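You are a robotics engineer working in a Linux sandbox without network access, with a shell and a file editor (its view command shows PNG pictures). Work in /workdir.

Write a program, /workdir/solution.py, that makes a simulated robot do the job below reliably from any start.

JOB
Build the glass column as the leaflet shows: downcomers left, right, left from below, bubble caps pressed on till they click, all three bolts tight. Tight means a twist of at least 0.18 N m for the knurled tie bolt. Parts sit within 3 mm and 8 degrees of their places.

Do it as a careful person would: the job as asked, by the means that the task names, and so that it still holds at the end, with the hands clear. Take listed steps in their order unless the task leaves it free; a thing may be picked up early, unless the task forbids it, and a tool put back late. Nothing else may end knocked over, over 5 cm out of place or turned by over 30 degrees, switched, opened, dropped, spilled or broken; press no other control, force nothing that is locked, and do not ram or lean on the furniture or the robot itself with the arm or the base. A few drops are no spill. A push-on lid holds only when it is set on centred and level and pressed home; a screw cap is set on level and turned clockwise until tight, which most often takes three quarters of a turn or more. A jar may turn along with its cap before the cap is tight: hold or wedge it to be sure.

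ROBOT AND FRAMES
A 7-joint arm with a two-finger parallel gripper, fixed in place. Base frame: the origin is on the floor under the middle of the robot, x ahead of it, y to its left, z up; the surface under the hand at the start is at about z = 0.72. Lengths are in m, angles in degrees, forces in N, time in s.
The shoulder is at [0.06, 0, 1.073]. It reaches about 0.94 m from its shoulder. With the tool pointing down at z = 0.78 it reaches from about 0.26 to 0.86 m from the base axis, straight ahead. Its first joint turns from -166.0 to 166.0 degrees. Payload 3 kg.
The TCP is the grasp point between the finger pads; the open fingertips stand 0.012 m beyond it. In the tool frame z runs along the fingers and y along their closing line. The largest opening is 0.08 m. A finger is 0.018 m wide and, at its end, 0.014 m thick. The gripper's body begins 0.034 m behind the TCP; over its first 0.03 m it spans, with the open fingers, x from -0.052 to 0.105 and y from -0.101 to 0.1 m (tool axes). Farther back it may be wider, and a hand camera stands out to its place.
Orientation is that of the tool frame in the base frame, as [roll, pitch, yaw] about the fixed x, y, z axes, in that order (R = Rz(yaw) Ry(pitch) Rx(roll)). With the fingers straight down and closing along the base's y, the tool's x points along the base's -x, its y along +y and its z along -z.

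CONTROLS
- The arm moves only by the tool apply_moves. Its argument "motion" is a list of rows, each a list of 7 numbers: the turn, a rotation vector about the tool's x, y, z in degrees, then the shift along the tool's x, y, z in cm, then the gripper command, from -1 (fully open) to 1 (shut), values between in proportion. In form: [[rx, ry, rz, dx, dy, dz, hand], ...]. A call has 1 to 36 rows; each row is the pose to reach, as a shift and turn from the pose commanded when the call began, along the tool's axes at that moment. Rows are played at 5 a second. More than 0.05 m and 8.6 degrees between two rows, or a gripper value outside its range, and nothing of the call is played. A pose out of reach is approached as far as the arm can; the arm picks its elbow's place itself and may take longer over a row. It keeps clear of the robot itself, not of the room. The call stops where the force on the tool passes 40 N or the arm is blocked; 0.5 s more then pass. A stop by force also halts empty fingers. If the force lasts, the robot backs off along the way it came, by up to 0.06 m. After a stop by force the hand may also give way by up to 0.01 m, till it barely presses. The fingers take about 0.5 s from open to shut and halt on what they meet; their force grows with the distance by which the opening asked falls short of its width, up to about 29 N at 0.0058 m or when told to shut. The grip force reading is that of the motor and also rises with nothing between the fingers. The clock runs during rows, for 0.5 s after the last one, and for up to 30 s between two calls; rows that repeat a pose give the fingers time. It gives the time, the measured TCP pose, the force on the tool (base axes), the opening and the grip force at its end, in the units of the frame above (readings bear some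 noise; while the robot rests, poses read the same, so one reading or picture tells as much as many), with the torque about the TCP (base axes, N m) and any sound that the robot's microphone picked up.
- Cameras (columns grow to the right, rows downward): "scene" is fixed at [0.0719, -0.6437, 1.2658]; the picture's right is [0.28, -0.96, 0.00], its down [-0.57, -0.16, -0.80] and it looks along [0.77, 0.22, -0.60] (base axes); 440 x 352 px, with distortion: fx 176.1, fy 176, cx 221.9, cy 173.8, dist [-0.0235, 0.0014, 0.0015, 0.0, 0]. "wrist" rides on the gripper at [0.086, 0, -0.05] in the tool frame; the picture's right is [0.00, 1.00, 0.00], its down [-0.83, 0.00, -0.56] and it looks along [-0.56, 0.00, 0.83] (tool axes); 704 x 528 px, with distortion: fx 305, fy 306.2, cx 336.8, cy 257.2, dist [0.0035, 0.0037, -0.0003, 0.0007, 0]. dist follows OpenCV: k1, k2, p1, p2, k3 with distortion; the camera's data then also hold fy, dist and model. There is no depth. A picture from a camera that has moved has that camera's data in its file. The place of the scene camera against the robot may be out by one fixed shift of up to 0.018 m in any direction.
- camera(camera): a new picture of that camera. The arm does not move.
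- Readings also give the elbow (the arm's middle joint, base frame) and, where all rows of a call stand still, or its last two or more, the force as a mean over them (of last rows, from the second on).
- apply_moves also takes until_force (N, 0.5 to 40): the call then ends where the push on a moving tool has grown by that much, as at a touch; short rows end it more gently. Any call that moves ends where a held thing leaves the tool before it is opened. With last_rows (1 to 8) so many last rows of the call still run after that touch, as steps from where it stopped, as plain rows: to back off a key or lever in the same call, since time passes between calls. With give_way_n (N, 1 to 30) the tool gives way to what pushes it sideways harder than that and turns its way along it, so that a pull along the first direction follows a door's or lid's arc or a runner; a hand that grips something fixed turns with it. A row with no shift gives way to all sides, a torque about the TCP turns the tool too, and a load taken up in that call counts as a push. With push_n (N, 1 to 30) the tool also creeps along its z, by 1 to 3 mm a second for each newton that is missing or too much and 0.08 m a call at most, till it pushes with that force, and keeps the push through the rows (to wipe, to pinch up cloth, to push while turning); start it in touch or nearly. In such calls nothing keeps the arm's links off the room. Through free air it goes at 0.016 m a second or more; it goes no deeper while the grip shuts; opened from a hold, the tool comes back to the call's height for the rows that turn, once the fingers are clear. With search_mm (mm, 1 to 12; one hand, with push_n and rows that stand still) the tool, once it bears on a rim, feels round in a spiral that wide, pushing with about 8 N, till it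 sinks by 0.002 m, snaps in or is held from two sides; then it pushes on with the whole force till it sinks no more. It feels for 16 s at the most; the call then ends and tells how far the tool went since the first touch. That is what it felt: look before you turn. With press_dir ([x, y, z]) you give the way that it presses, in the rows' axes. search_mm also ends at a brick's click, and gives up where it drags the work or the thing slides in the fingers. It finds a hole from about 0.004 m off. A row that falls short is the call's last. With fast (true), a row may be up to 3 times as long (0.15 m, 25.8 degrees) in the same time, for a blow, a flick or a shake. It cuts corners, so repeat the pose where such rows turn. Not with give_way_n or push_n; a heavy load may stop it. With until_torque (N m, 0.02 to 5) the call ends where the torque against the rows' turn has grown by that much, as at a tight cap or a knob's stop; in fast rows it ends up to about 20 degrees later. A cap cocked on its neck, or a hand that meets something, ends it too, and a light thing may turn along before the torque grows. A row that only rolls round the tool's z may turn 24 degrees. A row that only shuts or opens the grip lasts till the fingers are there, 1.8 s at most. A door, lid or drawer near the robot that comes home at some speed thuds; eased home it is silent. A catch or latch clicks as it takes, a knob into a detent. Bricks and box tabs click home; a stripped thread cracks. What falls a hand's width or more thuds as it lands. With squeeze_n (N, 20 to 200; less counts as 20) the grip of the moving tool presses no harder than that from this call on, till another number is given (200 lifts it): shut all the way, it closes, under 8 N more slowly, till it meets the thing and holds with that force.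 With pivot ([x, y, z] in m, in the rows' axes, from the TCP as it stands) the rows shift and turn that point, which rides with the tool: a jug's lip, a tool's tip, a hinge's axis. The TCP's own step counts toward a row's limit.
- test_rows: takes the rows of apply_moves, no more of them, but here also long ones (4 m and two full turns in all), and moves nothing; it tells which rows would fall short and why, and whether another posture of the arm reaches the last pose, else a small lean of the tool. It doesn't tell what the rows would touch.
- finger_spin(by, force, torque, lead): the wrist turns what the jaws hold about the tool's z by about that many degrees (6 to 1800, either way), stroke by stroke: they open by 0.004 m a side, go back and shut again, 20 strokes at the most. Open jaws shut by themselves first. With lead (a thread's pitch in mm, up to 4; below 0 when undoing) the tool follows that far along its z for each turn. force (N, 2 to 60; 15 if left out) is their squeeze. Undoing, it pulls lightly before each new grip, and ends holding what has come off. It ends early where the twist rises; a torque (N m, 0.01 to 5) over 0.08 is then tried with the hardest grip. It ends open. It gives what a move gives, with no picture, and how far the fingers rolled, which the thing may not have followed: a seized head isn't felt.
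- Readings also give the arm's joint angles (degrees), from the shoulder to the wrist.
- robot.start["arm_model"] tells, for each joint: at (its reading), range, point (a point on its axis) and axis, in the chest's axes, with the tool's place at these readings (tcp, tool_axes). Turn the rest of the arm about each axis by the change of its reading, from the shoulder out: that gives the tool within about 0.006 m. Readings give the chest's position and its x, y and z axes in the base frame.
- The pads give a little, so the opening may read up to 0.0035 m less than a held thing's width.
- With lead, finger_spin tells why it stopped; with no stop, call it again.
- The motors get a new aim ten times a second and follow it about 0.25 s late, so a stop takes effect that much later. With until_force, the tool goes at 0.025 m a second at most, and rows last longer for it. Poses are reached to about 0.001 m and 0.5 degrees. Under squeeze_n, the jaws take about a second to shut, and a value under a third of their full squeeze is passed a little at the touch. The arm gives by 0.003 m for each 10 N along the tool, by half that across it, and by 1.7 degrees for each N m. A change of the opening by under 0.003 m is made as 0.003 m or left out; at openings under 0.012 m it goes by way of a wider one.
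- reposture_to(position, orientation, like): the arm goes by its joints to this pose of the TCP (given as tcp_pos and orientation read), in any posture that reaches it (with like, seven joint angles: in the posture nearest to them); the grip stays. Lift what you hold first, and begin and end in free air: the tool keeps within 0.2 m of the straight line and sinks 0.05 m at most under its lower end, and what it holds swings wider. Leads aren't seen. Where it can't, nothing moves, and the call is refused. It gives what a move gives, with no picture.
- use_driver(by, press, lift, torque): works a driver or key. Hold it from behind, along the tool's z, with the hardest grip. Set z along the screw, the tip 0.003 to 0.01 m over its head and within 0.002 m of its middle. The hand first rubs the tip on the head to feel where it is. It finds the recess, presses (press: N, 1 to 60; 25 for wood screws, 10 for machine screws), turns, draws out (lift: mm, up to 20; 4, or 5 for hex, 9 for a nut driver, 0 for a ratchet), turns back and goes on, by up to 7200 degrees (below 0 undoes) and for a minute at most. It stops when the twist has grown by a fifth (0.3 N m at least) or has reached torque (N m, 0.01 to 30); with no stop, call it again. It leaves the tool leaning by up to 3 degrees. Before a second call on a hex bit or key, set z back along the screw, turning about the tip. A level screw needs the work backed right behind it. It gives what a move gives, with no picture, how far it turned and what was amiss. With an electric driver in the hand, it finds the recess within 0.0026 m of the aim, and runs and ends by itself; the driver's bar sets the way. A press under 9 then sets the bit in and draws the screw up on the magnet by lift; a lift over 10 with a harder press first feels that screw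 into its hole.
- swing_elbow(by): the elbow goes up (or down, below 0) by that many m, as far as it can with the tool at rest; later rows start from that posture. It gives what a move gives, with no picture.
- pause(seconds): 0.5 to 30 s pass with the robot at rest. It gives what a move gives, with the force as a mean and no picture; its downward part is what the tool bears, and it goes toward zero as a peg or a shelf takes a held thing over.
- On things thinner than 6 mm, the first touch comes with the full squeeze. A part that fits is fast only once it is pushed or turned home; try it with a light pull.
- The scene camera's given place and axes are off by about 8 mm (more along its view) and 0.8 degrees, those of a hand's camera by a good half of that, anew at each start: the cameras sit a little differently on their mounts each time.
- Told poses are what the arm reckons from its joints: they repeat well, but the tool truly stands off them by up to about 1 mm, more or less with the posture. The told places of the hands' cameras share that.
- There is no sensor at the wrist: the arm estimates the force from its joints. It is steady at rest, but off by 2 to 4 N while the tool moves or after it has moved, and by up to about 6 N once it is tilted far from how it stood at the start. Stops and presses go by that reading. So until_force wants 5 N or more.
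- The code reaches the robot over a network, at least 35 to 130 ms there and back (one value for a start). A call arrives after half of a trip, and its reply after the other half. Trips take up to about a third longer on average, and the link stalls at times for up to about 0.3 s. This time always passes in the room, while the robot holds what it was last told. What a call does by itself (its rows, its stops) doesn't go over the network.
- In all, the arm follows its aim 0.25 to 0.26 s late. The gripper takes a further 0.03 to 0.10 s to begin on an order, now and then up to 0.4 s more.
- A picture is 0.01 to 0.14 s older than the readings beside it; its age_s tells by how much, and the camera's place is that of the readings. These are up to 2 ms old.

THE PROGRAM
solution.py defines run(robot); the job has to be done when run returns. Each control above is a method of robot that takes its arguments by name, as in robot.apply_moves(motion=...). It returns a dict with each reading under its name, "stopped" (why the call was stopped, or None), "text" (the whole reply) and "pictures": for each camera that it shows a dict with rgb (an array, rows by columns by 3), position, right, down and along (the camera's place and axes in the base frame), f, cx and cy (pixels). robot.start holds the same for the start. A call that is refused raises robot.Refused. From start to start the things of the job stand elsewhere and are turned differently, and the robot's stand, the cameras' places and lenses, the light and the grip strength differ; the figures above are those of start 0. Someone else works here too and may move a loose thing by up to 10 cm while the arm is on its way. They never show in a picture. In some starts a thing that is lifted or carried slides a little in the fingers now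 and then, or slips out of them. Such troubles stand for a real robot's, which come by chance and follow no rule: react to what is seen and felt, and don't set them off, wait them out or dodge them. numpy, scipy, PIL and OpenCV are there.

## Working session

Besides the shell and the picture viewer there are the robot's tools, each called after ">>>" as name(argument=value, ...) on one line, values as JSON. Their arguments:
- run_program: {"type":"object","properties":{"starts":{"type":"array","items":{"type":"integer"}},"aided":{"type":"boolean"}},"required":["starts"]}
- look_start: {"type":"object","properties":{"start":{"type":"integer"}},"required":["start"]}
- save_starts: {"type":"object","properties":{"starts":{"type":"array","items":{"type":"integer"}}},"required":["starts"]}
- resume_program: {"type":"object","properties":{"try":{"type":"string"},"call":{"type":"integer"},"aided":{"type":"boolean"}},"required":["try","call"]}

Start 0 reads:
time_s: 0.0
tcp_pos: [0.3337, -0.3519, 1.0931]
orientation: [179.9, 0.0, -179.9]
wrist_force: [0.0, 0.0, 0.0]
moment: [0.0, 0.0, 0.0]
width: 0.0801
finger_force: 0.0
joint angles: [1.0, -28.4, -47.6, 134.3, -22.3, 67.5, -34.0]
elbow: [-0.0399, -0.063, 1.3771]
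chest position: [0.0001, -0.0001, 1.0729]
chest axes: [[1.0, 0.0, 0.0], [0.0, 1.0, 0.0], [0.0, 0.0, 1.0]]
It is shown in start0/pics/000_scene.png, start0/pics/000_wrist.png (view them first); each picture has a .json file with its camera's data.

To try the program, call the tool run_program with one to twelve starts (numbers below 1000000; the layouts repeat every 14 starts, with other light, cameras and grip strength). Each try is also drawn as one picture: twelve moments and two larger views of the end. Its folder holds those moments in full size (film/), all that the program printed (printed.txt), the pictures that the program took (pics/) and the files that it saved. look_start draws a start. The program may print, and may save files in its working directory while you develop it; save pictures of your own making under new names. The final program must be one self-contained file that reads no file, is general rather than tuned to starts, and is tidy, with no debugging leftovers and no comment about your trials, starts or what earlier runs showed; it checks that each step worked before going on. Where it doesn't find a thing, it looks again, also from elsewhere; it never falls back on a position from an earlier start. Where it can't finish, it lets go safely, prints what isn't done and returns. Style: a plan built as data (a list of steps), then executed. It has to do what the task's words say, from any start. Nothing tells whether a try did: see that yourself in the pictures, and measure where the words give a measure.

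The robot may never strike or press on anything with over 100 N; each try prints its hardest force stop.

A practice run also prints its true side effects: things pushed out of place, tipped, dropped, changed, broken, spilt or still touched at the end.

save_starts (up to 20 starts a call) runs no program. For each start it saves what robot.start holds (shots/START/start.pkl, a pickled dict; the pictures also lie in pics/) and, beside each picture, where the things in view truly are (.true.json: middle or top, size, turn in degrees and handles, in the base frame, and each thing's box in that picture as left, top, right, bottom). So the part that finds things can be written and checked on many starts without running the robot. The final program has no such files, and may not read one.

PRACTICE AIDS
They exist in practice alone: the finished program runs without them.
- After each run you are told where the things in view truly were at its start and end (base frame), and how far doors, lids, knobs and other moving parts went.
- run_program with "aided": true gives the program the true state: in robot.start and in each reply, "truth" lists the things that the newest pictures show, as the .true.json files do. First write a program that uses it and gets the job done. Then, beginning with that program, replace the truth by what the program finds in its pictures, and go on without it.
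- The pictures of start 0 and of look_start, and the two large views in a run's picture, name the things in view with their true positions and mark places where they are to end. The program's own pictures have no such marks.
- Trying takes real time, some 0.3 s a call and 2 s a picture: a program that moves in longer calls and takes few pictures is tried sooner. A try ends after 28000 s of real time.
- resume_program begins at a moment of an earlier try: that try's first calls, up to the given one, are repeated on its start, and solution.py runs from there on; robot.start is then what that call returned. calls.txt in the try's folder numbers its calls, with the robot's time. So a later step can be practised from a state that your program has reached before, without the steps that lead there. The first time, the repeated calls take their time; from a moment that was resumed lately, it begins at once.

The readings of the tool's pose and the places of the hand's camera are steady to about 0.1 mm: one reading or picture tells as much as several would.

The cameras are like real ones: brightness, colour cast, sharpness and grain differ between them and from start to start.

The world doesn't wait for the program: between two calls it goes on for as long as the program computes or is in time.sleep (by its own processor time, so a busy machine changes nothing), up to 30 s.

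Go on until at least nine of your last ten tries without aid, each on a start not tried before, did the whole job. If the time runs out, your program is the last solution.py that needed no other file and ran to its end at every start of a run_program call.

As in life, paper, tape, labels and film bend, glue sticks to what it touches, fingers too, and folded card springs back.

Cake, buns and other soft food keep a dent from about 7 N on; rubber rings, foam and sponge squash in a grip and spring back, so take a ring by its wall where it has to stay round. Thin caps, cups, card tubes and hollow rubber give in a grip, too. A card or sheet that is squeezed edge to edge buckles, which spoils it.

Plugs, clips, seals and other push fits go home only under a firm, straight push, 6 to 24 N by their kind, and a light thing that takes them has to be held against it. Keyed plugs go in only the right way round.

```bash
cd /workdir; ls -laR . | head -50; cat start0/pics/*.json; nproc; free -g; python3 -c "import cv2, scipy, numpy; print(cv2.__version__, scipy.__version__, numpy.__version__)"
```

```text
.:
total 16
drwxr-xr-x  4 agent agent 4096 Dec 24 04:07 .
drwxr-xr-x 22 root  root  4096 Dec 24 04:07 ..
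drwxr-xr-x  2 agent agent 4096 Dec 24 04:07 pics
drwxr-xr-x  3 agent agent 4096 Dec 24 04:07 start0

./pics:
total 8
drwxr-xr-x 2 agent agent 4096 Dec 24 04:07 .
drwxr-xr-x 4 agent agent 4096 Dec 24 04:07 ..

./start0:
total 12
drwxr-xr-x 3 agent agent 4096 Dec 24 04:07 .
drwxr-xr-x 4 agent agent 4096 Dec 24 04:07 ..
drwxr-xr-x 2 agent agent 4096 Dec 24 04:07 pics

./start0/pics:
total 648
drwxr-xr-x 2 agent agent   4096 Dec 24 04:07 .
drwxr-xr-x 3 agent agent   4096 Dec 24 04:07 ..
-rw-r--r-- 1 agent agent    273 Jan  1  1970 000_scene.json
-rw-r--r-- 1 agent agent 230439 Jan  1  1970 000_scene.png
-rw-r--r-- 1 agent agent    273 Jan  1  1970 000_wrist.json
-rw-r--r-- 1 agent agent 411292 Jan  1  1970 000_wrist.png
{"position": [0.0719, -0.6437, 1.2658], "right": [0.2762, -0.9611, 0.0], "down": [-0.572, -0.1643, -0.8036], "along": [0.7724, 0.2219, -0.5951], "f": 176.1, "cx": 221.9, "cy": 173.8, "fy": 176.0, "dist": [-0.0235, 0.0014, 0.0015, 0.0, 0], "model": "radial", "age_s": 0.056}{"position": [0.2471, -0.3512, 1.1443], "right": [0.0003, 1.0, 0.001], "down": [0.8272, -0.0008, 0.5619], "along": [0.5619, 0.0006, -0.8272], "f": 305.0, "cx": 336.8, "cy": 257.2, "fy": 306.2, "dist": [0.0035, 0.0037, -0.0003, 0.0007, 0], "model": "radial", "age_s": 0.038}2
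               total        used        free      shared  buff/cache   available
Mem:               3           0           3           0           0           3
Swap:              0           0           0
4.12.0 1.16.1 2.3.5
```

View /workdir/start0/pics/000_scene.png

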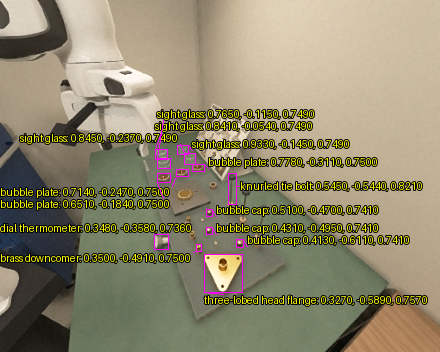

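View /workdir/start0/pics/000_wrist.png

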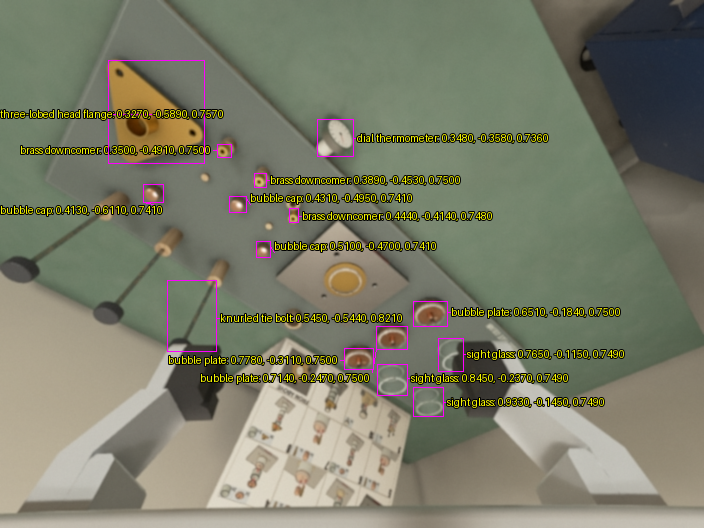

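>>> save_starts(starts=[0,1,2,3,4,5,6,7,8,9,10,11,12,13])

```text
shots/0: start.pkl, pics/000_scene.true.json, pics/000_wrist.true.json
shots/1: start.pkl, pics/000_scene.true.json, pics/000_wrist.true.json
shots/2: start.pkl, pics/000_scene.true.json, pics/000_wrist.true.json
shots/3: start.pkl, pics/000_scene.true.json, pics/000_wrist.true.json
shots/4: start.pkl, pics/000_scene.true.json, pics/000_wrist.true.json
shots/5: start.pkl, pics/000_scene.true.json, pics/000_wrist.true.json
shots/6: start.pkl, pics/000_scene.true.json, pics/000_wrist.true.json
shots/7: start.pkl, pics/000_scene.true.json, pics/000_wrist.true.json
shots/8: start.pkl, pics/000_scene.true.json, pics/000_wrist.true.json
shots/9: start.pkl, pics/000_scene.true.json, pics/000_wrist.true.json
shots/10: start.pkl, pics/000_scene.true.json, pics/000_wrist.true.json
shots/11: start.pkl, pics/000_scene.true.json, pics/000_wrist.true.json
shots/12: start.pkl, pics/000_scene.true.json, pics/000_wrist.true.json
shots/13: start.pkl, pics/000_scene.true.json, pics/000_wrist.true.json
```

>>> look_start(start=1)

```text
time_s: 0.0
tcp_pos: [0.4126, 0.3511, 1.1103]
orientation: [-180.0, 0.0, 180.0]
wrist_force: [0.0, 0.0, 0.0]
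moment: [0.0, 0.0, 0.0]
width: 0.0801
finger_force: 0.1
joint angles: [44.5, -10.2, 0.4, 124.2, 0.0, 65.9, 44.8]
elbow: [0.078, 0.018, 1.3989]
chest position: [0.0001, 0.0, 1.0731]
chest axes: [[1.0, 0.0, 0.0], [0.0, 1.0, 0.0], [0.0, 0.0, 1.0]]
pictures: runs/002_start1/pics/000_scene.png, runs/002_start1/pics/000_wrist.png
```

```bash
cd /workdir; cat shots/0/pics/000_wrist.true.json; echo; echo; cat shots/0/pics/000_scene.true.json; echo; python3 -c "
import pickle
d=pickle.load(open('shots/0/start.pkl','rb'))
for k,v in d.items():
    if k!='pictures': print(k,':',v)
for k,v in d['pictures'].items():
    print(k,{a:(b if a!='rgb' else b.shape) for a,b in v.items()})
"; ls shots/0/pics
```

```text
{"time_s": 0.0, "things": [{"name": "sight glass", "centre": [0.933, -0.145, 0.749], "size": [0.061, 0.061, 0.034], "yaw": -14.0, "tilt": 0, "foot_top_z": [0.732, 0.766], "box": [413, 387, 443, 416]}, {"name": "bubble plate", "centre": [0.778, -0.311, 0.75], "size": [0.06, 0.06, 0.022], "yaw": 45.0, "tilt": 0, "foot_top_z": [0.739, 0.761], "box": [344, 348, 373, 369]}, {"name": "brass downcomer", "centre": [0.444, -0.414, 0.748], "size": [0.012, 0.012, 0.032], "yaw": -86.0, "tilt": 0, "foot_top_z": [0.732, 0.764], "box": [289, 208, 298, 222]}, {"name": "sight glass", "centre": [0.845, -0.237, 0.749], "size": [0.061, 0.061, 0.034], "yaw": -135.0, "tilt": 0, "foot_top_z": [0.732, 0.766], "box": [377, 364, 407, 395]}, {"name": "bubble plate", "centre": [0.714, -0.247, 0.75], "size": [0.06, 0.06, 0.022], "yaw": -135.0, "tilt": 0, "foot_top_z": [0.739, 0.761], "box": [376, 326, 407, 349]}, {"name": "brass downcomer", "centre": [0.389, -0.453, 0.75], "size": [0.012, 0.012, 0.032], "yaw": -135.0, "tilt": 0, "foot_top_z": [0.734, 0.766], "box": [254, 173, 266, 187]}, {"name": "sight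 glass", "centre": [0.841, -0.054, 0.749], "size": [0.061, 0.061, 0.034], "yaw": -159.0, "tilt": 0, "foot_top_z": [0.732, 0.766]}, {"name": "bubble plate", "centre": [0.651, -0.184, 0.75], "size": [0.06, 0.06, 0.022], "yaw": 45.0, "tilt": 0, "foot_top_z": [0.739, 0.761], "box": [413, 301, 447, 326]}, {"name": "brass downcomer", "centre": [0.35, -0.491, 0.75], "size": [0.012, 0.012, 0.032], "yaw": -135.0, "tilt": 0, "foot_top_z": [0.734, 0.766], "box": [217, 144, 231, 157]}, {"name": "sight glass", "centre": [0.765, -0.115, 0.749], "size": [0.061, 0.061, 0.034], "yaw": -105.0, "tilt": 0, "foot_top_z": [0.732, 0.766], "box": [438, 338, 463, 371]}, {"name": "three-lobed head flange", "centre": [0.327, -0.589, 0.757], "size": [0.114, 0.102, 0.036], "yaw": -135.0, "tilt": 0, "foot_top_z": [0.739, 0.775], "box": [108, 60, 204, 163]}, {"name": "dial thermometer", "centre": [0.348, -0.358, 0.736], "size": [0.042, 0.042, 0.038], "yaw": 160.0, "tilt": 65, "foot_top_z": [0.705, 0.766], "box": [317, 119, 353, 156]}, {"name": "bubble cap", "centre": [0.51, -0.47, 0.741], "size": [0.02, 0.02, 0.018], "yaw": -129.0, "tilt": 0, "foot_top_z": [0.732, 0.75], "box": [256, 241, 270, 257]}, {"name": "bubble cap", "centre": [0.431, -0.495, 0.741], "size": [0.02, 0.02, 0.018], "yaw": -135.0, "tilt": 0, "foot_top_z": [0.732, 0.75], "box": [229, 196, 246, 212]}, {"name": "bubble cap", "centre": [0.413, -0.611, 0.741], "size": [0.02, 0.02, 0.018], "yaw": 65.0, "tilt": 0, "foot_top_z": [0.732, 0.75], "box": [143, 184, 163, 202]}, {"name": "knurled tie bolt", "centre": [0.545, -0.544, 0.821], "size": [0.026, 0.026, 0.178], "yaw": -135.0, "tilt": 0, "foot_top_z": [0.732, 0.91], "box": [167, 280, 216, 351]}]}

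{"time_s": 0.0, "things": [{"name": "sight glass", "centre": [0.933, -0.145, 0.749], "size": [0.061, 0.061, 0.034], "yaw": -14.0, "tilt": 0, "foot_top_z": [0.732, 0.766], "box": [177, 145, 188, 154]}, {"name": "bubble plate", "centre": [0.778, -0.311, 0.75], "size": [0.06, 0.06, 0.022], "yaw": 45.0, "tilt": 0, "foot_top_z": [0.739, 0.761], "box": [192, 164, 204, 171]}, {"name": "brass downcomer", "centre": [0.444, -0.414, 0.748], "size": [0.012, 0.012, 0.032], "yaw": -86.0, "tilt": 0, "foot_top_z": [0.732, 0.764]}, {"name": "sight glass", "centre": [0.845, -0.237, 0.749], "size": [0.061, 0.061, 0.034], "yaw": -135.0, "tilt": 0, "foot_top_z": [0.732, 0.766], "box": [184, 153, 195, 164]}, {"name": "bubble plate", "centre": [0.714, -0.247, 0.75], "size": [0.06, 0.06, 0.022], "yaw": -135.0, "tilt": 0, "foot_top_z": [0.739, 0.761], "box": [176, 169, 188, 176]}, {"name": "brass downcomer", "centre": [0.389, -0.453, 0.75], "size": [0.012, 0.012, 0.032], "yaw": -135.0, "tilt": 0, "foot_top_z": [0.734, 0.766]}, {"name": "sight glass", "centre": [0.841, -0.054, 0.749], "size": [0.061, 0.061, 0.034], "yaw": -159.0, "tilt": 0, "foot_top_z": [0.732, 0.766], "box": [155, 149, 167, 159]}, {"name": "bubble plate", "centre": [0.651, -0.184, 0.75], "size": [0.06, 0.06, 0.022], "yaw": 45.0, "tilt": 0, "foot_top_z": [0.739, 0.761], "box": [157, 173, 170, 182]}, {"name": "brass downcomer", "centre": [0.35, -0.491, 0.75], "size": [0.012, 0.012, 0.032], "yaw": -135.0, "tilt": 0, "foot_top_z": [0.734, 0.766], "box": [196, 244, 201, 251]}, {"name": "sight glass", "centre": [0.765, -0.115, 0.749], "size": [0.061, 0.061, 0.034], "yaw": -105.0, "tilt": 0, "foot_top_z": [0.732, 0.766], "box": [157, 158, 170, 168]}, {"name": "three-lobed head flange", "centre": [0.327, -0.589, 0.757], "size": [0.114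, 0.102, 0.036], "yaw": -135.0, "tilt": 0, "foot_top_z": [0.739, 0.775], "box": [204, 254, 242, 292]}, {"name": "dial thermometer", "centre": [0.348, -0.358, 0.736], "size": [0.042, 0.042, 0.038], "yaw": 160.0, "tilt": 65, "foot_top_z": [0.705, 0.766], "box": [154, 234, 168, 249]}, {"name": "bubble cap", "centre": [0.51, -0.47, 0.741], "size": [0.02, 0.02, 0.018], "yaw": -129.0, "tilt": 0, "foot_top_z": [0.732, 0.75], "box": [206, 209, 212, 216]}, {"name": "bubble cap", "centre": [0.431, -0.495, 0.741], "size": [0.02, 0.02, 0.018], "yaw": -135.0, "tilt": 0, "foot_top_z": [0.732, 0.75], "box": [206, 227, 212, 234]}, {"name": "bubble cap", "centre": [0.413, -0.611, 0.741], "size": [0.02, 0.02, 0.018], "yaw": 65.0, "tilt": 0, "foot_top_z": [0.732, 0.75], "box": [236, 239, 243, 247]}, {"name": "knurled tie bolt", "centre": [0.545, -0.544, 0.821], "size": [0.026, 0.026, 0.178], "yaw": -135.0, "tilt": 0, "foot_top_z": [0.732, 0.91], "box": [228, 173, 236, 204]}]}
stopped : None
text : time_s: 0.0
tcp_pos: [0.3337, -0.3519, 1.0931]
orientation: [179.9, 0.0, -179.9]
wrist_force: [0.0, 0.0, 0.0]
moment: [0.0, 0.0, 0.0]
width: 0.0801
finger_force: 0.0
joint angles: [1.0, -28.4, -47.6, 134.3, -22.3, 67.5, -34.0]
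elbow: [-0.0399, -0.063, 1.3771]
chest position: [0.0001, -0.0001, 1.0729]
chest axes: [[1.0, 0.0, 0.0], [0.0, 1.0, 0.0], [0.0, 0.0, 1.0]]
time_s : 0.0
tcp_pos : [0.3337, -0.3519, 1.0931]
orientation : [179.9, 0.0, -179.9]
wrist_force : [0.0, 0.0, 0.0]
moment : [0.0, 0.0, 0.0]
width : 0.0801
finger_force : 0.0
joint angles : [1.0, -28.4, -47.6, 134.3, -22.3, 67.5, -34.0]
elbow : [-0.0399, -0.063, 1.3771]
chest position : [0.0001, -0.0001, 1.0729]
chest axes : [[1.0, 0.0, 0.0], [0.0, 1.0, 0.0], [0.0, 0.0, 1.0]]
arm_model : {'at': [1.02, -28.38, -47.57, 134.26, -22.32, 67.46, -33.97], 'range': [[-164.0, 164.0], [-99.0, 99.0], [-164.0, 164.0], [6.0, 174.0], [-164.0, 164.0], [-33.0, 179.0], [-209.0, 119.0]], 'point': [[0.06, 0.0, 0.0], [0.06, 0.0, 0.0], [-0.0902, -0.0027, 0.278], [-0.0401, -0.0627, 0.3045], [0.2609, -0.3028, 0.2273], [0.2609, -0.3028, 0.2273], [0.3339, -0.3519, 0.1202]], 'axis': [[0.0, 0.0, 1.0], [-0.0179, 0.9998, 0.0], [-0.4752, -0.0085, 0.8798], [0.6373, 0.6862, 0.3508], [0.7662, -0.515, -0.3844], [0.558, 0.8298, 0.0003], [-0.0007, 0.0009, -1.0]], 'slides': [False, False, False, False, False, False, False], 'tcp': [0.3338, -0.3518, 0.0202], 'tool_axes': [[-1.0, -0.001, 0.0007], [-0.001, 1.0, 0.0009], [-0.0007, 0.0009, -1.0]]}
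scene {'position': array([ 0.0719, -0.6437,  1.2658]), 'right': array([ 0.2762, -0.9611,  0.    ]), 'down': array([-0.572 , -0.1643, -0.8036]), 'along': array([ 0.7724,  0.2219, -0.5951]), 'f': 176.1, 'cx': 221.9, 'cy': 173.8, 'fy': 176.0, 'dist': array([-0.0235,  0.0014,  0.0015,  0.    ,  0.    ]), 'model': 'radial', 'age_s': 0.056, 'rgb': (352, 440, 3)}
wrist {'position': array([ 0.2471, -0.3512,  1.1443]), 'right': array([3.e-04, 1.e+00, 1.e-03]), 'down': array([ 8.272e-01, -8.000e-04,  5.619e-01]), 'along': array([ 5.619e-01,  6.000e-04, -8.272e-01]), 'f': 305.0, 'cx': 336.8, 'cy': 257.2, 'fy': 306.2, 'dist': array([ 0.0035,  0.0037, -0.0003,  0.0007,  0.    ]), 'model': 'radial', 'age_s': 0.038, 'rgb': (528, 704, 3)}
000_scene.json
000_scene.png
000_scene.true.json
000_wrist.json
000_wrist.png
000_wrist.true.json
```

View /workdir/runs/002_start1/pics/000_wrist.png

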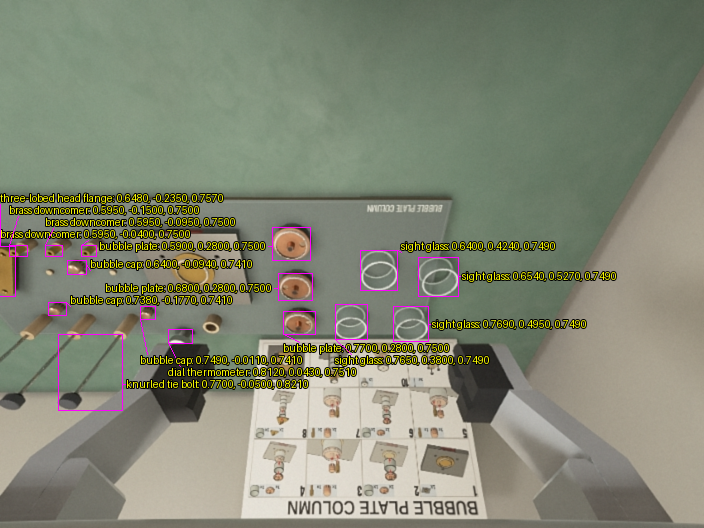

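View /workdir/runs/002_start1/pics/000_scene.png

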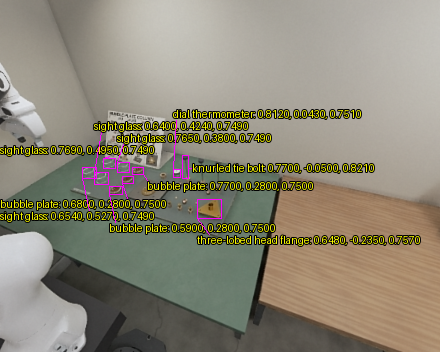

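```bash
cd /workdir; cat > tab.py <<'E'
import json,pickle,numpy as np
for s in range(14):
    d=pickle.load(open(f'shots/{s}/start.pkl','rb'))
    th={}
    for c in('wrist','scene'):
        for t in json.load(open(f'shots/{s}/pics/000_{c}.true.json'))['things']:
            th[(t['name'],tuple(t['centre']))]=t
    print('== start',s,d['tcp_pos'],d['orientation'],d['chest position'],d['pictures']['scene']['position'], d['pictures']['wrist']['f'], d['pictures']['wrist']['rgb'].shape)
    for k in sorted(th):
        t=th[k]; c=t['centre']
        print('  ',t['name'][:22].ljust(22),c,'r=%.3f'%np.hypot(c[0]-.06,c[1]),t['yaw'],t['tilt'],{a:b for a,b in t.items() if a not in('name','centre','yaw','tilt','box','size','foot_top_z')})
E
python3 tab.py
```

```text
== start 0 [0.3337, -0.3519, 1.0931] [179.9, 0.0, -179.9] [0.0001, -0.0001, 1.0729] [ 0.0719 -0.6437  1.2658] 305.0 (528, 704, 3)
   brass downcomer        [0.35, -0.491, 0.75] r=0.570 -135.0 0 {}
   brass downcomer        [0.389, -0.453, 0.75] r=0.560 -135.0 0 {}
   brass downcomer        [0.444, -0.414, 0.748] r=0.565 -86.0 0 {}
   bubble cap             [0.413, -0.611, 0.741] r=0.706 65.0 0 {}
   bubble cap             [0.431, -0.495, 0.741] r=0.619 -135.0 0 {}
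   bubble cap             [0.51, -0.47, 0.741] r=0.651 -129.0 0 {}
   bubble plate           [0.651, -0.184, 0.75] r=0.619 45.0 0 {}
   bubble plate           [0.714, -0.247, 0.75] r=0.699 -135.0 0 {}
   bubble plate           [0.778, -0.311, 0.75] r=0.782 45.0 0 {}
   dial thermometer       [0.348, -0.358, 0.736] r=0.459 160.0 65 {}
   knurled tie bolt       [0.545, -0.544, 0.821] r=0.729 -135.0 0 {}
   sight glass            [0.765, -0.115, 0.749] r=0.714 -105.0 0 {}
   sight glass            [0.841, -0.054, 0.749] r=0.783 -159.0 0 {}
   sight glass            [0.845, -0.237, 0.749] r=0.820 -135.0 0 {}
   sight glass            [0.933, -0.145, 0.749] r=0.885 -14.0 0 {}
   three-lobed head flang [0.327, -0.589, 0.757] r=0.647 -135.0 0 {}
== start 1 [0.4126, 0.3511, 1.1103] [-180.0, 0.0, 180.0] [0.0001, 0.0, 1.0731] [ 0.071  -0.4925  1.4251] 305.0 (528, 704, 3)
   brass downcomer        [0.595, -0.15, 0.75] r=0.556 -90.0 0 {}
   brass downcomer        [0.595, -0.095, 0.75] r=0.543 -90.0 0 {}
   brass downcomer        [0.595, -0.04, 0.75] r=0.536 -90.0 0 {}
   bubble cap             [0.64, -0.094, 0.741] r=0.588 -168.0 0 {}
   bubble cap             [0.738, -0.177, 0.741] r=0.701 -37.0 0 {}
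   bubble cap             [0.749, -0.011, 0.741] r=0.689 -17.0 0 {}
   bubble plate           [0.59, 0.28, 0.75] r=0.599 90.0 0 {}
   bubble plate           [0.68, 0.28, 0.75] r=0.680 -90.0 0 {}
   bubble plate           [0.77, 0.28, 0.75] r=0.763 90.0 0 {}
   dial thermometer       [0.812, 0.043, 0.751] r=0.753 -88.0 0 {}
   knurled tie bolt       [0.77, -0.05, 0.821] r=0.712 -90.0 0 {}
   sight glass            [0.64, 0.424, 0.749] r=0.718 -154.0 0 {}
   sight glass            [0.654, 0.527, 0.749] r=0.794 134.0 0 {}
   sight glass            [0.765, 0.38, 0.749] r=0.801 -90.0 0 {}
   sight glass            [0.769, 0.495, 0.749] r=0.865 77.0 0 {}
   three-lobed head flang [0.648, -0.235, 0.757] r=0.633 -90.0 0 {}
== start 2 [0.4205, -0.0513, 1.0873] [-180.0, 0.0, 180.0] [0.0001, -0.0001, 1.073] [ 0.0694 -0.6416  1.2637] 305.0 (528, 704, 3)
   brass downcomer        [0.315, -0.527, 0.75] r=0.585 -135.0 0 {}
   brass downcomer        [0.354, -0.488, 0.75] r=0.570 -135.0 0 {}
   brass downcomer        [0.392, -0.449, 0.75] r=0.558 -135.0 0 {}
   bubble cap             [0.357, -0.569, 0.741] r=0.642 -135.0 0 {}
   bubble cap             [0.396, -0.53, 0.741] r=0.628 -135.0 0 {}
   bubble cap             [0.435, -0.491, 0.741] r=0.618 -135.0 0 {}
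   bubble plate           [0.615, -0.219, 0.75] r=0.597 45.0 0 {}
   bubble plate           [0.679, -0.283, 0.75] r=0.681 -135.0 0 {}
   bubble plate           [0.742, -0.346, 0.75] r=0.765 45.0 0 {}
   dial thermometer       [0.676, -0.158, 0.751] r=0.636 -51.0 0 {}
   knurled tie bolt       [0.509, -0.58, 0.821] r=0.733 -135.0 0 {}
   sight glass            [0.739, -0.202, 0.749] r=0.708 -135.0 0 {}
   sight glass            [0.785, -0.092, 0.749] r=0.731 -75.0 0 {}
   sight glass            [0.825, -0.284, 0.749] r=0.816 -114.0 0 {}
   sight glass            [0.904, -0.207, 0.749] r=0.869 -37.0 0 {}
   three-lobed head flang [0.292, -0.624, 0.757] r=0.666 -135.0 0 {}
== start 3 [0.3609, -0.2156, 1.0915] [180.0, -0.1, -179.9] [-0.0001, 0.0002, 1.073] [0.0678 0.4841 1.2674] 305.0 (528, 704, 3)
   brass downcomer        [0.595, -0.15, 0.75] r=0.556 -90.0 0 {}
   brass downcomer        [0.595, -0.04, 0.75] r=0.536 -90.0 0 {}
   brass downcomer        [0.599, -0.081, 0.75] r=0.545 13.0 5 {}
   bubble cap             [0.629, -0.033, 0.741] r=0.570 24.0 0 {}
   bubble cap             [0.655, -0.15, 0.741] r=0.614 -90.0 0 {}
   bubble cap             [0.655, -0.095, 0.741] r=0.603 -90.0 0 {}
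   bubble plate           [0.59, 0.28, 0.75] r=0.599 90.0 0 {}
   bubble plate           [0.68, 0.28, 0.75] r=0.680 -90.0 0 {}
   bubble plate           [0.77, 0.28, 0.75] r=0.763 90.0 0 {}
   dial thermometer       [0.709, -0.115, 0.751] r=0.659 -138.0 0 {}
   knurled tie bolt       [0.77, -0.05, 0.821] r=0.712 -90.0 0 {}
   sight glass            [0.624, 0.407, 0.749] r=0.696 131.0 0 {}
   sight glass            [0.674, 0.518, 0.749] r=0.803 71.0 0 {}
   sight glass            [0.765, 0.38, 0.749] r=0.801 -90.0 0 {}
   sight glass            [0.79, 0.495, 0.749] r=0.882 127.0 0 {}
   three-lobed head flang [0.648, -0.235, 0.757] r=0.633 -90.0 0 {}
== start 4 [0.3802, 0.2984, 1.0542] [180.0, -0.1, -179.9] [-0.0, -0.0002, 1.0732] [ 0.0611 -0.6264  1.4315] 305.0 (528, 704, 3)
   brass downcomer        [0.595, -0.15, 0.75] r=0.556 -90.0 0 {}
   brass downcomer        [0.595, -0.095, 0.75] r=0.543 -90.0 0 {}
   brass downcomer        [0.613, 0.0, 0.748] r=0.553 178.0 0 {}
   bubble cap             [0.655, -0.15, 0.741] r=0.614 -90.0 0 {}
   bubble cap             [0.655, -0.095, 0.741] r=0.603 -90.0 0 {}
   bubble cap             [0.707, -0.011, 0.741] r=0.647 -80.0 0 {}
   bubble plate           [0.59, 0.28, 0.75] r=0.599 90.0 0 {}
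   bubble plate           [0.68, 0.28, 0.75] r=0.680 -90.0 0 {}
   bubble plate           [0.77, 0.28, 0.75] r=0.763 90.0 0 {}
   dial thermometer       [0.53, 0.029, 0.751] r=0.471 16.0 0 {}
   knurled tie bolt       [0.77, -0.05, 0.821] r=0.712 -90.0 0 {}
   sight glass            [0.639, 0.478, 0.749] r=0.751 125.0 0 {}
   sight glass            [0.685, 0.384, 0.749] r=0.734 83.0 0 {}
   sight glass            [0.742, 0.518, 0.749] r=0.856 -44.0 0 {}
   sight glass            [0.765, 0.38, 0.749] r=0.801 -90.0 0 {}
   three-lobed head flang [0.648, -0.235, 0.757] r=0.633 -90.0 0 {}
== start 5 [0.4316, -0.2234, 1.1093] [180.0, -0.1, 179.9] [0.0, -0.0, 1.0729] [0.0696 0.4835 1.4302] 305.0 (528, 704, 3)
   brass downcomer        [0.595, -0.15, 0.75] r=0.556 -90.0 0 {}
   brass downcomer        [0.595, -0.095, 0.75] r=0.543 -90.0 0 {}
   brass downcomer        [0.595, -0.04, 0.75] r=0.536 -90.0 0 {}
   bubble cap             [0.627, -0.092, 0.741] r=0.574 -78.0 0 {}
   bubble cap             [0.655, -0.15, 0.741] r=0.614 -90.0 0 {}
   bubble cap             [0.716, -0.008, 0.741] r=0.656 49.0 0 {}
   bubble plate           [0.59, 0.28, 0.75] r=0.599 90.0 0 {}
   bubble plate           [0.68, 0.28, 0.75] r=0.680 -90.0 0 {}
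   bubble plate           [0.77, 0.28, 0.75] r=0.763 90.0 0 {}
   dial thermometer       [0.804, 0.059, 0.751] r=0.746 -67.0 0 {}
   knurled tie bolt       [0.77, -0.05, 0.821] r=0.712 -90.0 0 {}
   sight glass            [0.611, 0.365, 0.749] r=0.661 73.0 0 {}
   sight glass            [0.682, 0.485, 0.749] r=0.789 -55.0 0 {}
   sight glass            [0.765, 0.38, 0.749] r=0.801 -90.0 0 {}
   sight glass            [0.796, 0.472, 0.749] r=0.874 0.0 0 {}
   three-lobed head flang [0.648, -0.235, 0.757] r=0.633 -90.0 0 {}
== start 6 [0.3496, -0.3368, 1.084] [-179.9, -0.1, -179.9] [0.0001, -0.0001, 1.073] [ 0.0681 -0.5069  1.2614] 305.0 (528, 704, 3)
   brass downcomer        [0.244, -0.598, 0.75] r=0.626 -135.0 0 {}
   brass downcomer        [0.283, -0.559, 0.75] r=0.602 -135.0 0 {}
   brass downcomer        [0.322, -0.52, 0.75] r=0.582 -135.0 0 {}
   bubble cap             [0.282, -0.622, 0.741] r=0.660 -78.0 0 {}
   bubble cap             [0.325, -0.601, 0.741] r=0.657 -135.0 0 {}
   bubble cap             [0.424, -0.585, 0.741] r=0.689 85.0 0 {}
   bubble plate           [0.544, -0.29, 0.75] r=0.564 45.0 0 {}
   bubble plate           [0.608, -0.354, 0.75] r=0.652 -135.0 0 {}
   bubble plate           [0.672, -0.417, 0.75] r=0.741 45.0 0 {}
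   dial thermometer       [0.504, -0.609, 0.751] r=0.754 27.0 0 {}
   knurled tie bolt       [0.438, -0.651, 0.821] r=0.753 -135.0 0 {}
   sight glass            [0.642, -0.256, 0.749] r=0.636 108.0 0 {}
   sight glass            [0.733, -0.172, 0.749] r=0.695 176.0 0 {}
   sight glass            [0.748, -0.359, 0.749] r=0.776 -137.0 0 {}
   sight glass            [0.806, -0.276, 0.749] r=0.795 -135.0 0 {}
   three-lobed head flang [0.221, -0.695, 0.757] r=0.713 -135.0 0 {}
== start 7 [0.4031, 0.3288, 1.1001] [180.0, 0.0, 180.0] [-0.0001, 0.0002, 1.073] [ 0.0731 -0.4905  1.269 ] 305.0 (528, 704, 3)
   brass downcomer        [0.595, -0.15, 0.75] r=0.556 -90.0 0 {}
   brass downcomer        [0.595, -0.095, 0.75] r=0.543 -90.0 0 {}
   brass downcomer        [0.595, -0.04, 0.75] r=0.536 -90.0 0 {}
   bubble cap             [0.626, -0.055, 0.741] r=0.569 -92.0 0 {}
   bubble cap             [0.655, -0.15, 0.741] r=0.614 -90.0 0 {}
   bubble cap             [0.655, -0.095, 0.741] r=0.603 -90.0 0 {}
   bubble plate           [0.59, 0.28, 0.75] r=0.599 90.0 0 {}
   bubble plate           [0.68, 0.28, 0.75] r=0.680 -90.0 0 {}
   bubble plate           [0.77, 0.28, 0.75] r=0.763 90.0 0 {}
   dial thermometer       [0.802, 0.112, 0.752] r=0.750 -3.0 6 {}
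   knurled tie bolt       [0.77, -0.05, 0.821] r=0.712 -90.0 0 {}
   sight glass            [0.631, 0.49, 0.749] r=0.752 -16.0 0 {}
   sight glass            [0.674, 0.386, 0.749] r=0.725 -36.0 0 {}
   sight glass            [0.753, 0.518, 0.749] r=0.865 17.0 0 {}
   sight glass            [0.776, 0.373, 0.749] r=0.807 28.0 0 {}
   three-lobed head flang [0.648, -0.235, 0.757] r=0.633 -90.0 0 {}
== start 8 [0.1247, -0.4871, 1.0966] [180.0, 0.0, 180.0] [0.0001, 0.0, 1.0728] [ 0.2288 -0.508   1.4165] 305.0 (528, 704, 3)
   brass downcomer        [0.244, -0.598, 0.75] r=0.626 -135.0 0 {}
   brass downcomer        [0.283, -0.559, 0.75] r=0.602 -135.0 0 {}
   brass downcomer        [0.322, -0.52, 0.75] r=0.582 -135.0 0 {}
   bubble cap             [0.279, -0.614, 0.741] r=0.652 69.0 0 {}
   bubble cap             [0.325, -0.601, 0.741] r=0.657 -135.0 0 {}
   bubble cap             [0.372, -0.547, 0.741] r=0.630 -47.0 0 {}
   bubble plate           [0.544, -0.29, 0.75] r=0.564 45.0 0 {}
   bubble plate           [0.608, -0.354, 0.75] r=0.652 -135.0 0 {}
   bubble plate           [0.672, -0.417, 0.75] r=0.741 45.0 0 {}
   dial thermometer       [0.573, -0.512, 0.751] r=0.725 47.0 0 {}
   knurled tie bolt       [0.438, -0.651, 0.821] r=0.753 -135.0 0 {}
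   sight glass            [0.637, -0.248, 0.749] r=0.628 7.0 0 {}
   sight glass            [0.73, -0.182, 0.749] r=0.694 35.0 0 {}
   sight glass            [0.739, -0.343, 0.749] r=0.761 -135.0 0 {}
   sight glass            [0.806, -0.276, 0.749] r=0.795 -135.0 0 {}
   three-lobed head flang [0.221, -0.695, 0.757] r=0.713 -135.0 0 {}
== start 9 [0.4226, -0.1792, 1.0908] [-179.9, 0.0, 179.9] [0.0001, -0.0, 1.0732] [ 0.069  -0.6497  1.4215] 305.0 (528, 704, 3)
   brass downcomer        [0.364, -0.501, 0.748] r=0.586 169.0 0 {}
   bubble cap             [0.286, -0.64, 0.741] r=0.679 -135.0 0 {}
   bubble cap             [0.325, -0.601, 0.741] r=0.657 -135.0 0 {}
   bubble cap             [0.364, -0.562, 0.741] r=0.639 -135.0 0 {}
   bubble plate           [0.544, -0.29, 0.75] r=0.564 45.0 0 {}
   bubble plate           [0.608, -0.354, 0.75] r=0.652 -135.0 0 {}
   bubble plate           [0.672, -0.417, 0.75] r=0.741 45.0 0 {}
   dial thermometer       [0.575, -0.576, 0.751] r=0.773 156.0 0 {}
   knurled tie bolt       [0.318, -0.771, 0.821] r=0.813 -135.0 0 {}
   knurled tie bolt       [0.378, -0.711, 0.821] r=0.779 -135.0 0 {}
   knurled tie bolt       [0.438, -0.651, 0.821] r=0.753 -135.0 0 {}
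   sight glass            [0.668, -0.272, 0.749] r=0.666 -135.0 0 {}
   sight glass            [0.739, -0.343, 0.749] r=0.761 -135.0 0 {}
   sight glass            [0.752, -0.161, 0.749] r=0.710 -76.0 0 {}
   sight glass            [0.872, -0.262, 0.746] r=0.853 35.0 18 {}
   three-lobed head flang [0.221, -0.695, 0.757] r=0.713 -135.0 0 {}
== start 10 [0.4232, 0.055, 1.084] [-180.0, 0.0, 180.0] [-0.0, 0.0002, 1.0731] [0.0643 0.6353 1.423 ] 305.0 (528, 704, 3)
   brass downcomer        [0.595, -0.15, 0.75] r=0.556 -90.0 0 {}
   brass downcomer        [0.595, -0.095, 0.75] r=0.543 -90.0 0 {}
   brass downcomer        [0.595, -0.04, 0.75] r=0.536 -90.0 0 {}
   bubble cap             [0.655, -0.15, 0.741] r=0.614 -90.0 0 {}
   bubble cap             [0.655, -0.095, 0.741] r=0.603 -90.0 0 {}
   bubble cap             [0.747, -0.007, 0.741] r=0.687 -103.0 0 {}
   bubble plate           [0.59, 0.28, 0.75] r=0.599 90.0 0 {}
   bubble plate           [0.68, 0.28, 0.75] r=0.680 -90.0 0 {}
   bubble plate           [0.77, 0.28, 0.75] r=0.763 90.0 0 {}
   dial thermometer       [0.806, 0.164, 0.751] r=0.764 -47.0 0 {}
   knurled tie bolt       [0.77, -0.05, 0.821] r=0.712 -90.0 0 {}
   sight glass            [0.619, 0.471, 0.749] r=0.731 -109.0 0 {}
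   sight glass            [0.647, 0.361, 0.749] r=0.689 -105.0 0 {}
   sight glass            [0.765, 0.38, 0.749] r=0.801 -90.0 0 {}
   sight glass            [0.789, 0.501, 0.749] r=0.885 -177.0 0 {}
   three-lobed head flang [0.648, -0.235, 0.757] r=0.633 -90.0 0 {}
== start 11 [0.3819, 0.299, 1.0741] [180.0, 0.0, 180.0] [-0.0, -0.0, 1.073] [ 0.2365 -0.4817  1.2686] 305.0 (528, 704, 3)
   brass downcomer        [0.595, -0.15, 0.75] r=0.556 -90.0 0 {}
   brass downcomer        [0.595, -0.095, 0.75] r=0.543 -90.0 0 {}
   brass downcomer        [0.595, -0.04, 0.75] r=0.536 -90.0 0 {}
   bubble cap             [0.637, -0.015, 0.741] r=0.577 -13.0 0 {}
   bubble cap             [0.655, -0.15, 0.741] r=0.614 -90.0 0 {}
   bubble cap             [0.655, -0.095, 0.741] r=0.603 -90.0 0 {}
   bubble plate           [0.59, 0.28, 0.75] r=0.599 90.0 0 {}
   bubble plate           [0.68, 0.28, 0.75] r=0.680 -90.0 0 {}
   bubble plate           [0.77, 0.28, 0.75] r=0.763 90.0 0 {}
   dial thermometer       [0.5, -0.062, 0.736] r=0.444 95.0 65 {}
   knurled tie bolt       [0.77, -0.05, 0.821] r=0.712 -90.0 0 {}
   sight glass            [0.658, 0.526, 0.749] r=0.796 176.0 0 {}
   sight glass            [0.684, 0.364, 0.749] r=0.722 11.0 0 {}
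   sight glass            [0.782, 0.511, 0.749] r=0.885 -42.0 0 {}
   sight glass            [0.796, 0.367, 0.749] r=0.822 -172.0 0 {}
   three-lobed head flang [0.648, -0.235, 0.757] r=0.633 -90.0 0 {}
== start 12 [0.4276, -0.1866, 1.1188] [-179.9, 0.0, 180.0] [-0.0, -0.0001, 1.0731] [ 0.2304 -0.4776  1.2681] 305.0 (528, 704, 3)
   brass downcomer        [0.595, -0.15, 0.75] r=0.556 -90.0 0 {}
   brass downcomer        [0.595, -0.095, 0.75] r=0.543 -90.0 0 {}
   brass downcomer        [0.595, -0.04, 0.75] r=0.536 -90.0 0 {}
   bubble cap             [0.623, -0.006, 0.741] r=0.563 30.0 0 {}
   bubble cap             [0.655, -0.095, 0.741] r=0.603 -90.0 0 {}
   bubble cap             [0.672, -0.149, 0.741] r=0.630 -35.0 0 {}
   bubble plate           [0.59, 0.28, 0.75] r=0.599 90.0 0 {}
   bubble plate           [0.68, 0.28, 0.75] r=0.680 -90.0 0 {}
   bubble plate           [0.77, 0.28, 0.75] r=0.763 90.0 0 {}
   dial thermometer       [0.528, -0.127, 0.751] r=0.485 -59.0 0 {}
   knurled tie bolt       [0.77, -0.05, 0.821] r=0.712 -90.0 0 {}
   sight glass            [0.665, 0.38, 0.749] r=0.714 -90.0 0 {}
   sight glass            [0.68, 0.458, 0.749] r=0.771 -1.0 0 {}
   sight glass            [0.765, 0.38, 0.749] r=0.801 -90.0 0 {}
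   sight glass            [0.765, 0.475, 0.749] r=0.850 -90.0 0 {}
   three-lobed head flang [0.648, -0.235, 0.757] r=0.633 -90.0 0 {}
== start 13 [0.3182, -0.2907, 1.095] [-179.9, 0.0, -179.8] [-0.0001, 0.0, 1.0729] [ 0.0679 -0.6378  1.2637] 305.0 (528, 704, 3)
   brass downcomer        [0.35, -0.491, 0.75] r=0.570 -135.0 0 {}
   brass downcomer        [0.389, -0.453, 0.75] r=0.560 -135.0 0 {}
   brass downcomer        [0.428, -0.414, 0.75] r=0.554 -135.0 0 {}
   bubble cap             [0.392, -0.534, 0.741] r=0.629 -135.0 0 {}
   bubble cap             [0.431, -0.495, 0.741] r=0.619 -135.0 0 {}
   bubble cap             [0.471, -0.44, 0.741] r=0.602 33.0 0 {}
   bubble plate           [0.651, -0.184, 0.75] r=0.619 45.0 0 {}
   bubble plate           [0.714, -0.247, 0.75] r=0.699 -135.0 0 {}
   bubble plate           [0.778, -0.311, 0.75] r=0.782 45.0 0 {}
   dial thermometer       [0.6, -0.511, 0.751] r=0.743 44.0 0 {}
   knurled tie bolt       [0.545, -0.544, 0.821] r=0.729 -135.0 0 {}
   sight glass            [0.758, -0.144, 0.749] r=0.713 100.0 0 {}
   sight glass            [0.821, -0.052, 0.749] r=0.763 -100.0 0 {}
   sight glass            [0.845, -0.237, 0.749] r=0.820 -135.0 0 {}
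   sight glass            [0.912, -0.17, 0.749] r=0.869 -135.0 0 {}
   three-lobed head flang [0.327, -0.589, 0.757] r=0.647 -135.0 0 {}
```

```bash
cd /workdir; python3 -c "
from PIL import Image
for k in range(0,14,6):
    W=Image.new('RGB',(704*3,528*2))
    for i,s in enumerate(range(k,min(k+6,14))):
        W.paste(Image.open(f'shots/{s}/pics/000_wrist.png').rotate(180),(704*(i%3),528*(i//3)))
    W.save(f'pics/m{k}.png')
"
```

```text
(no output)
```

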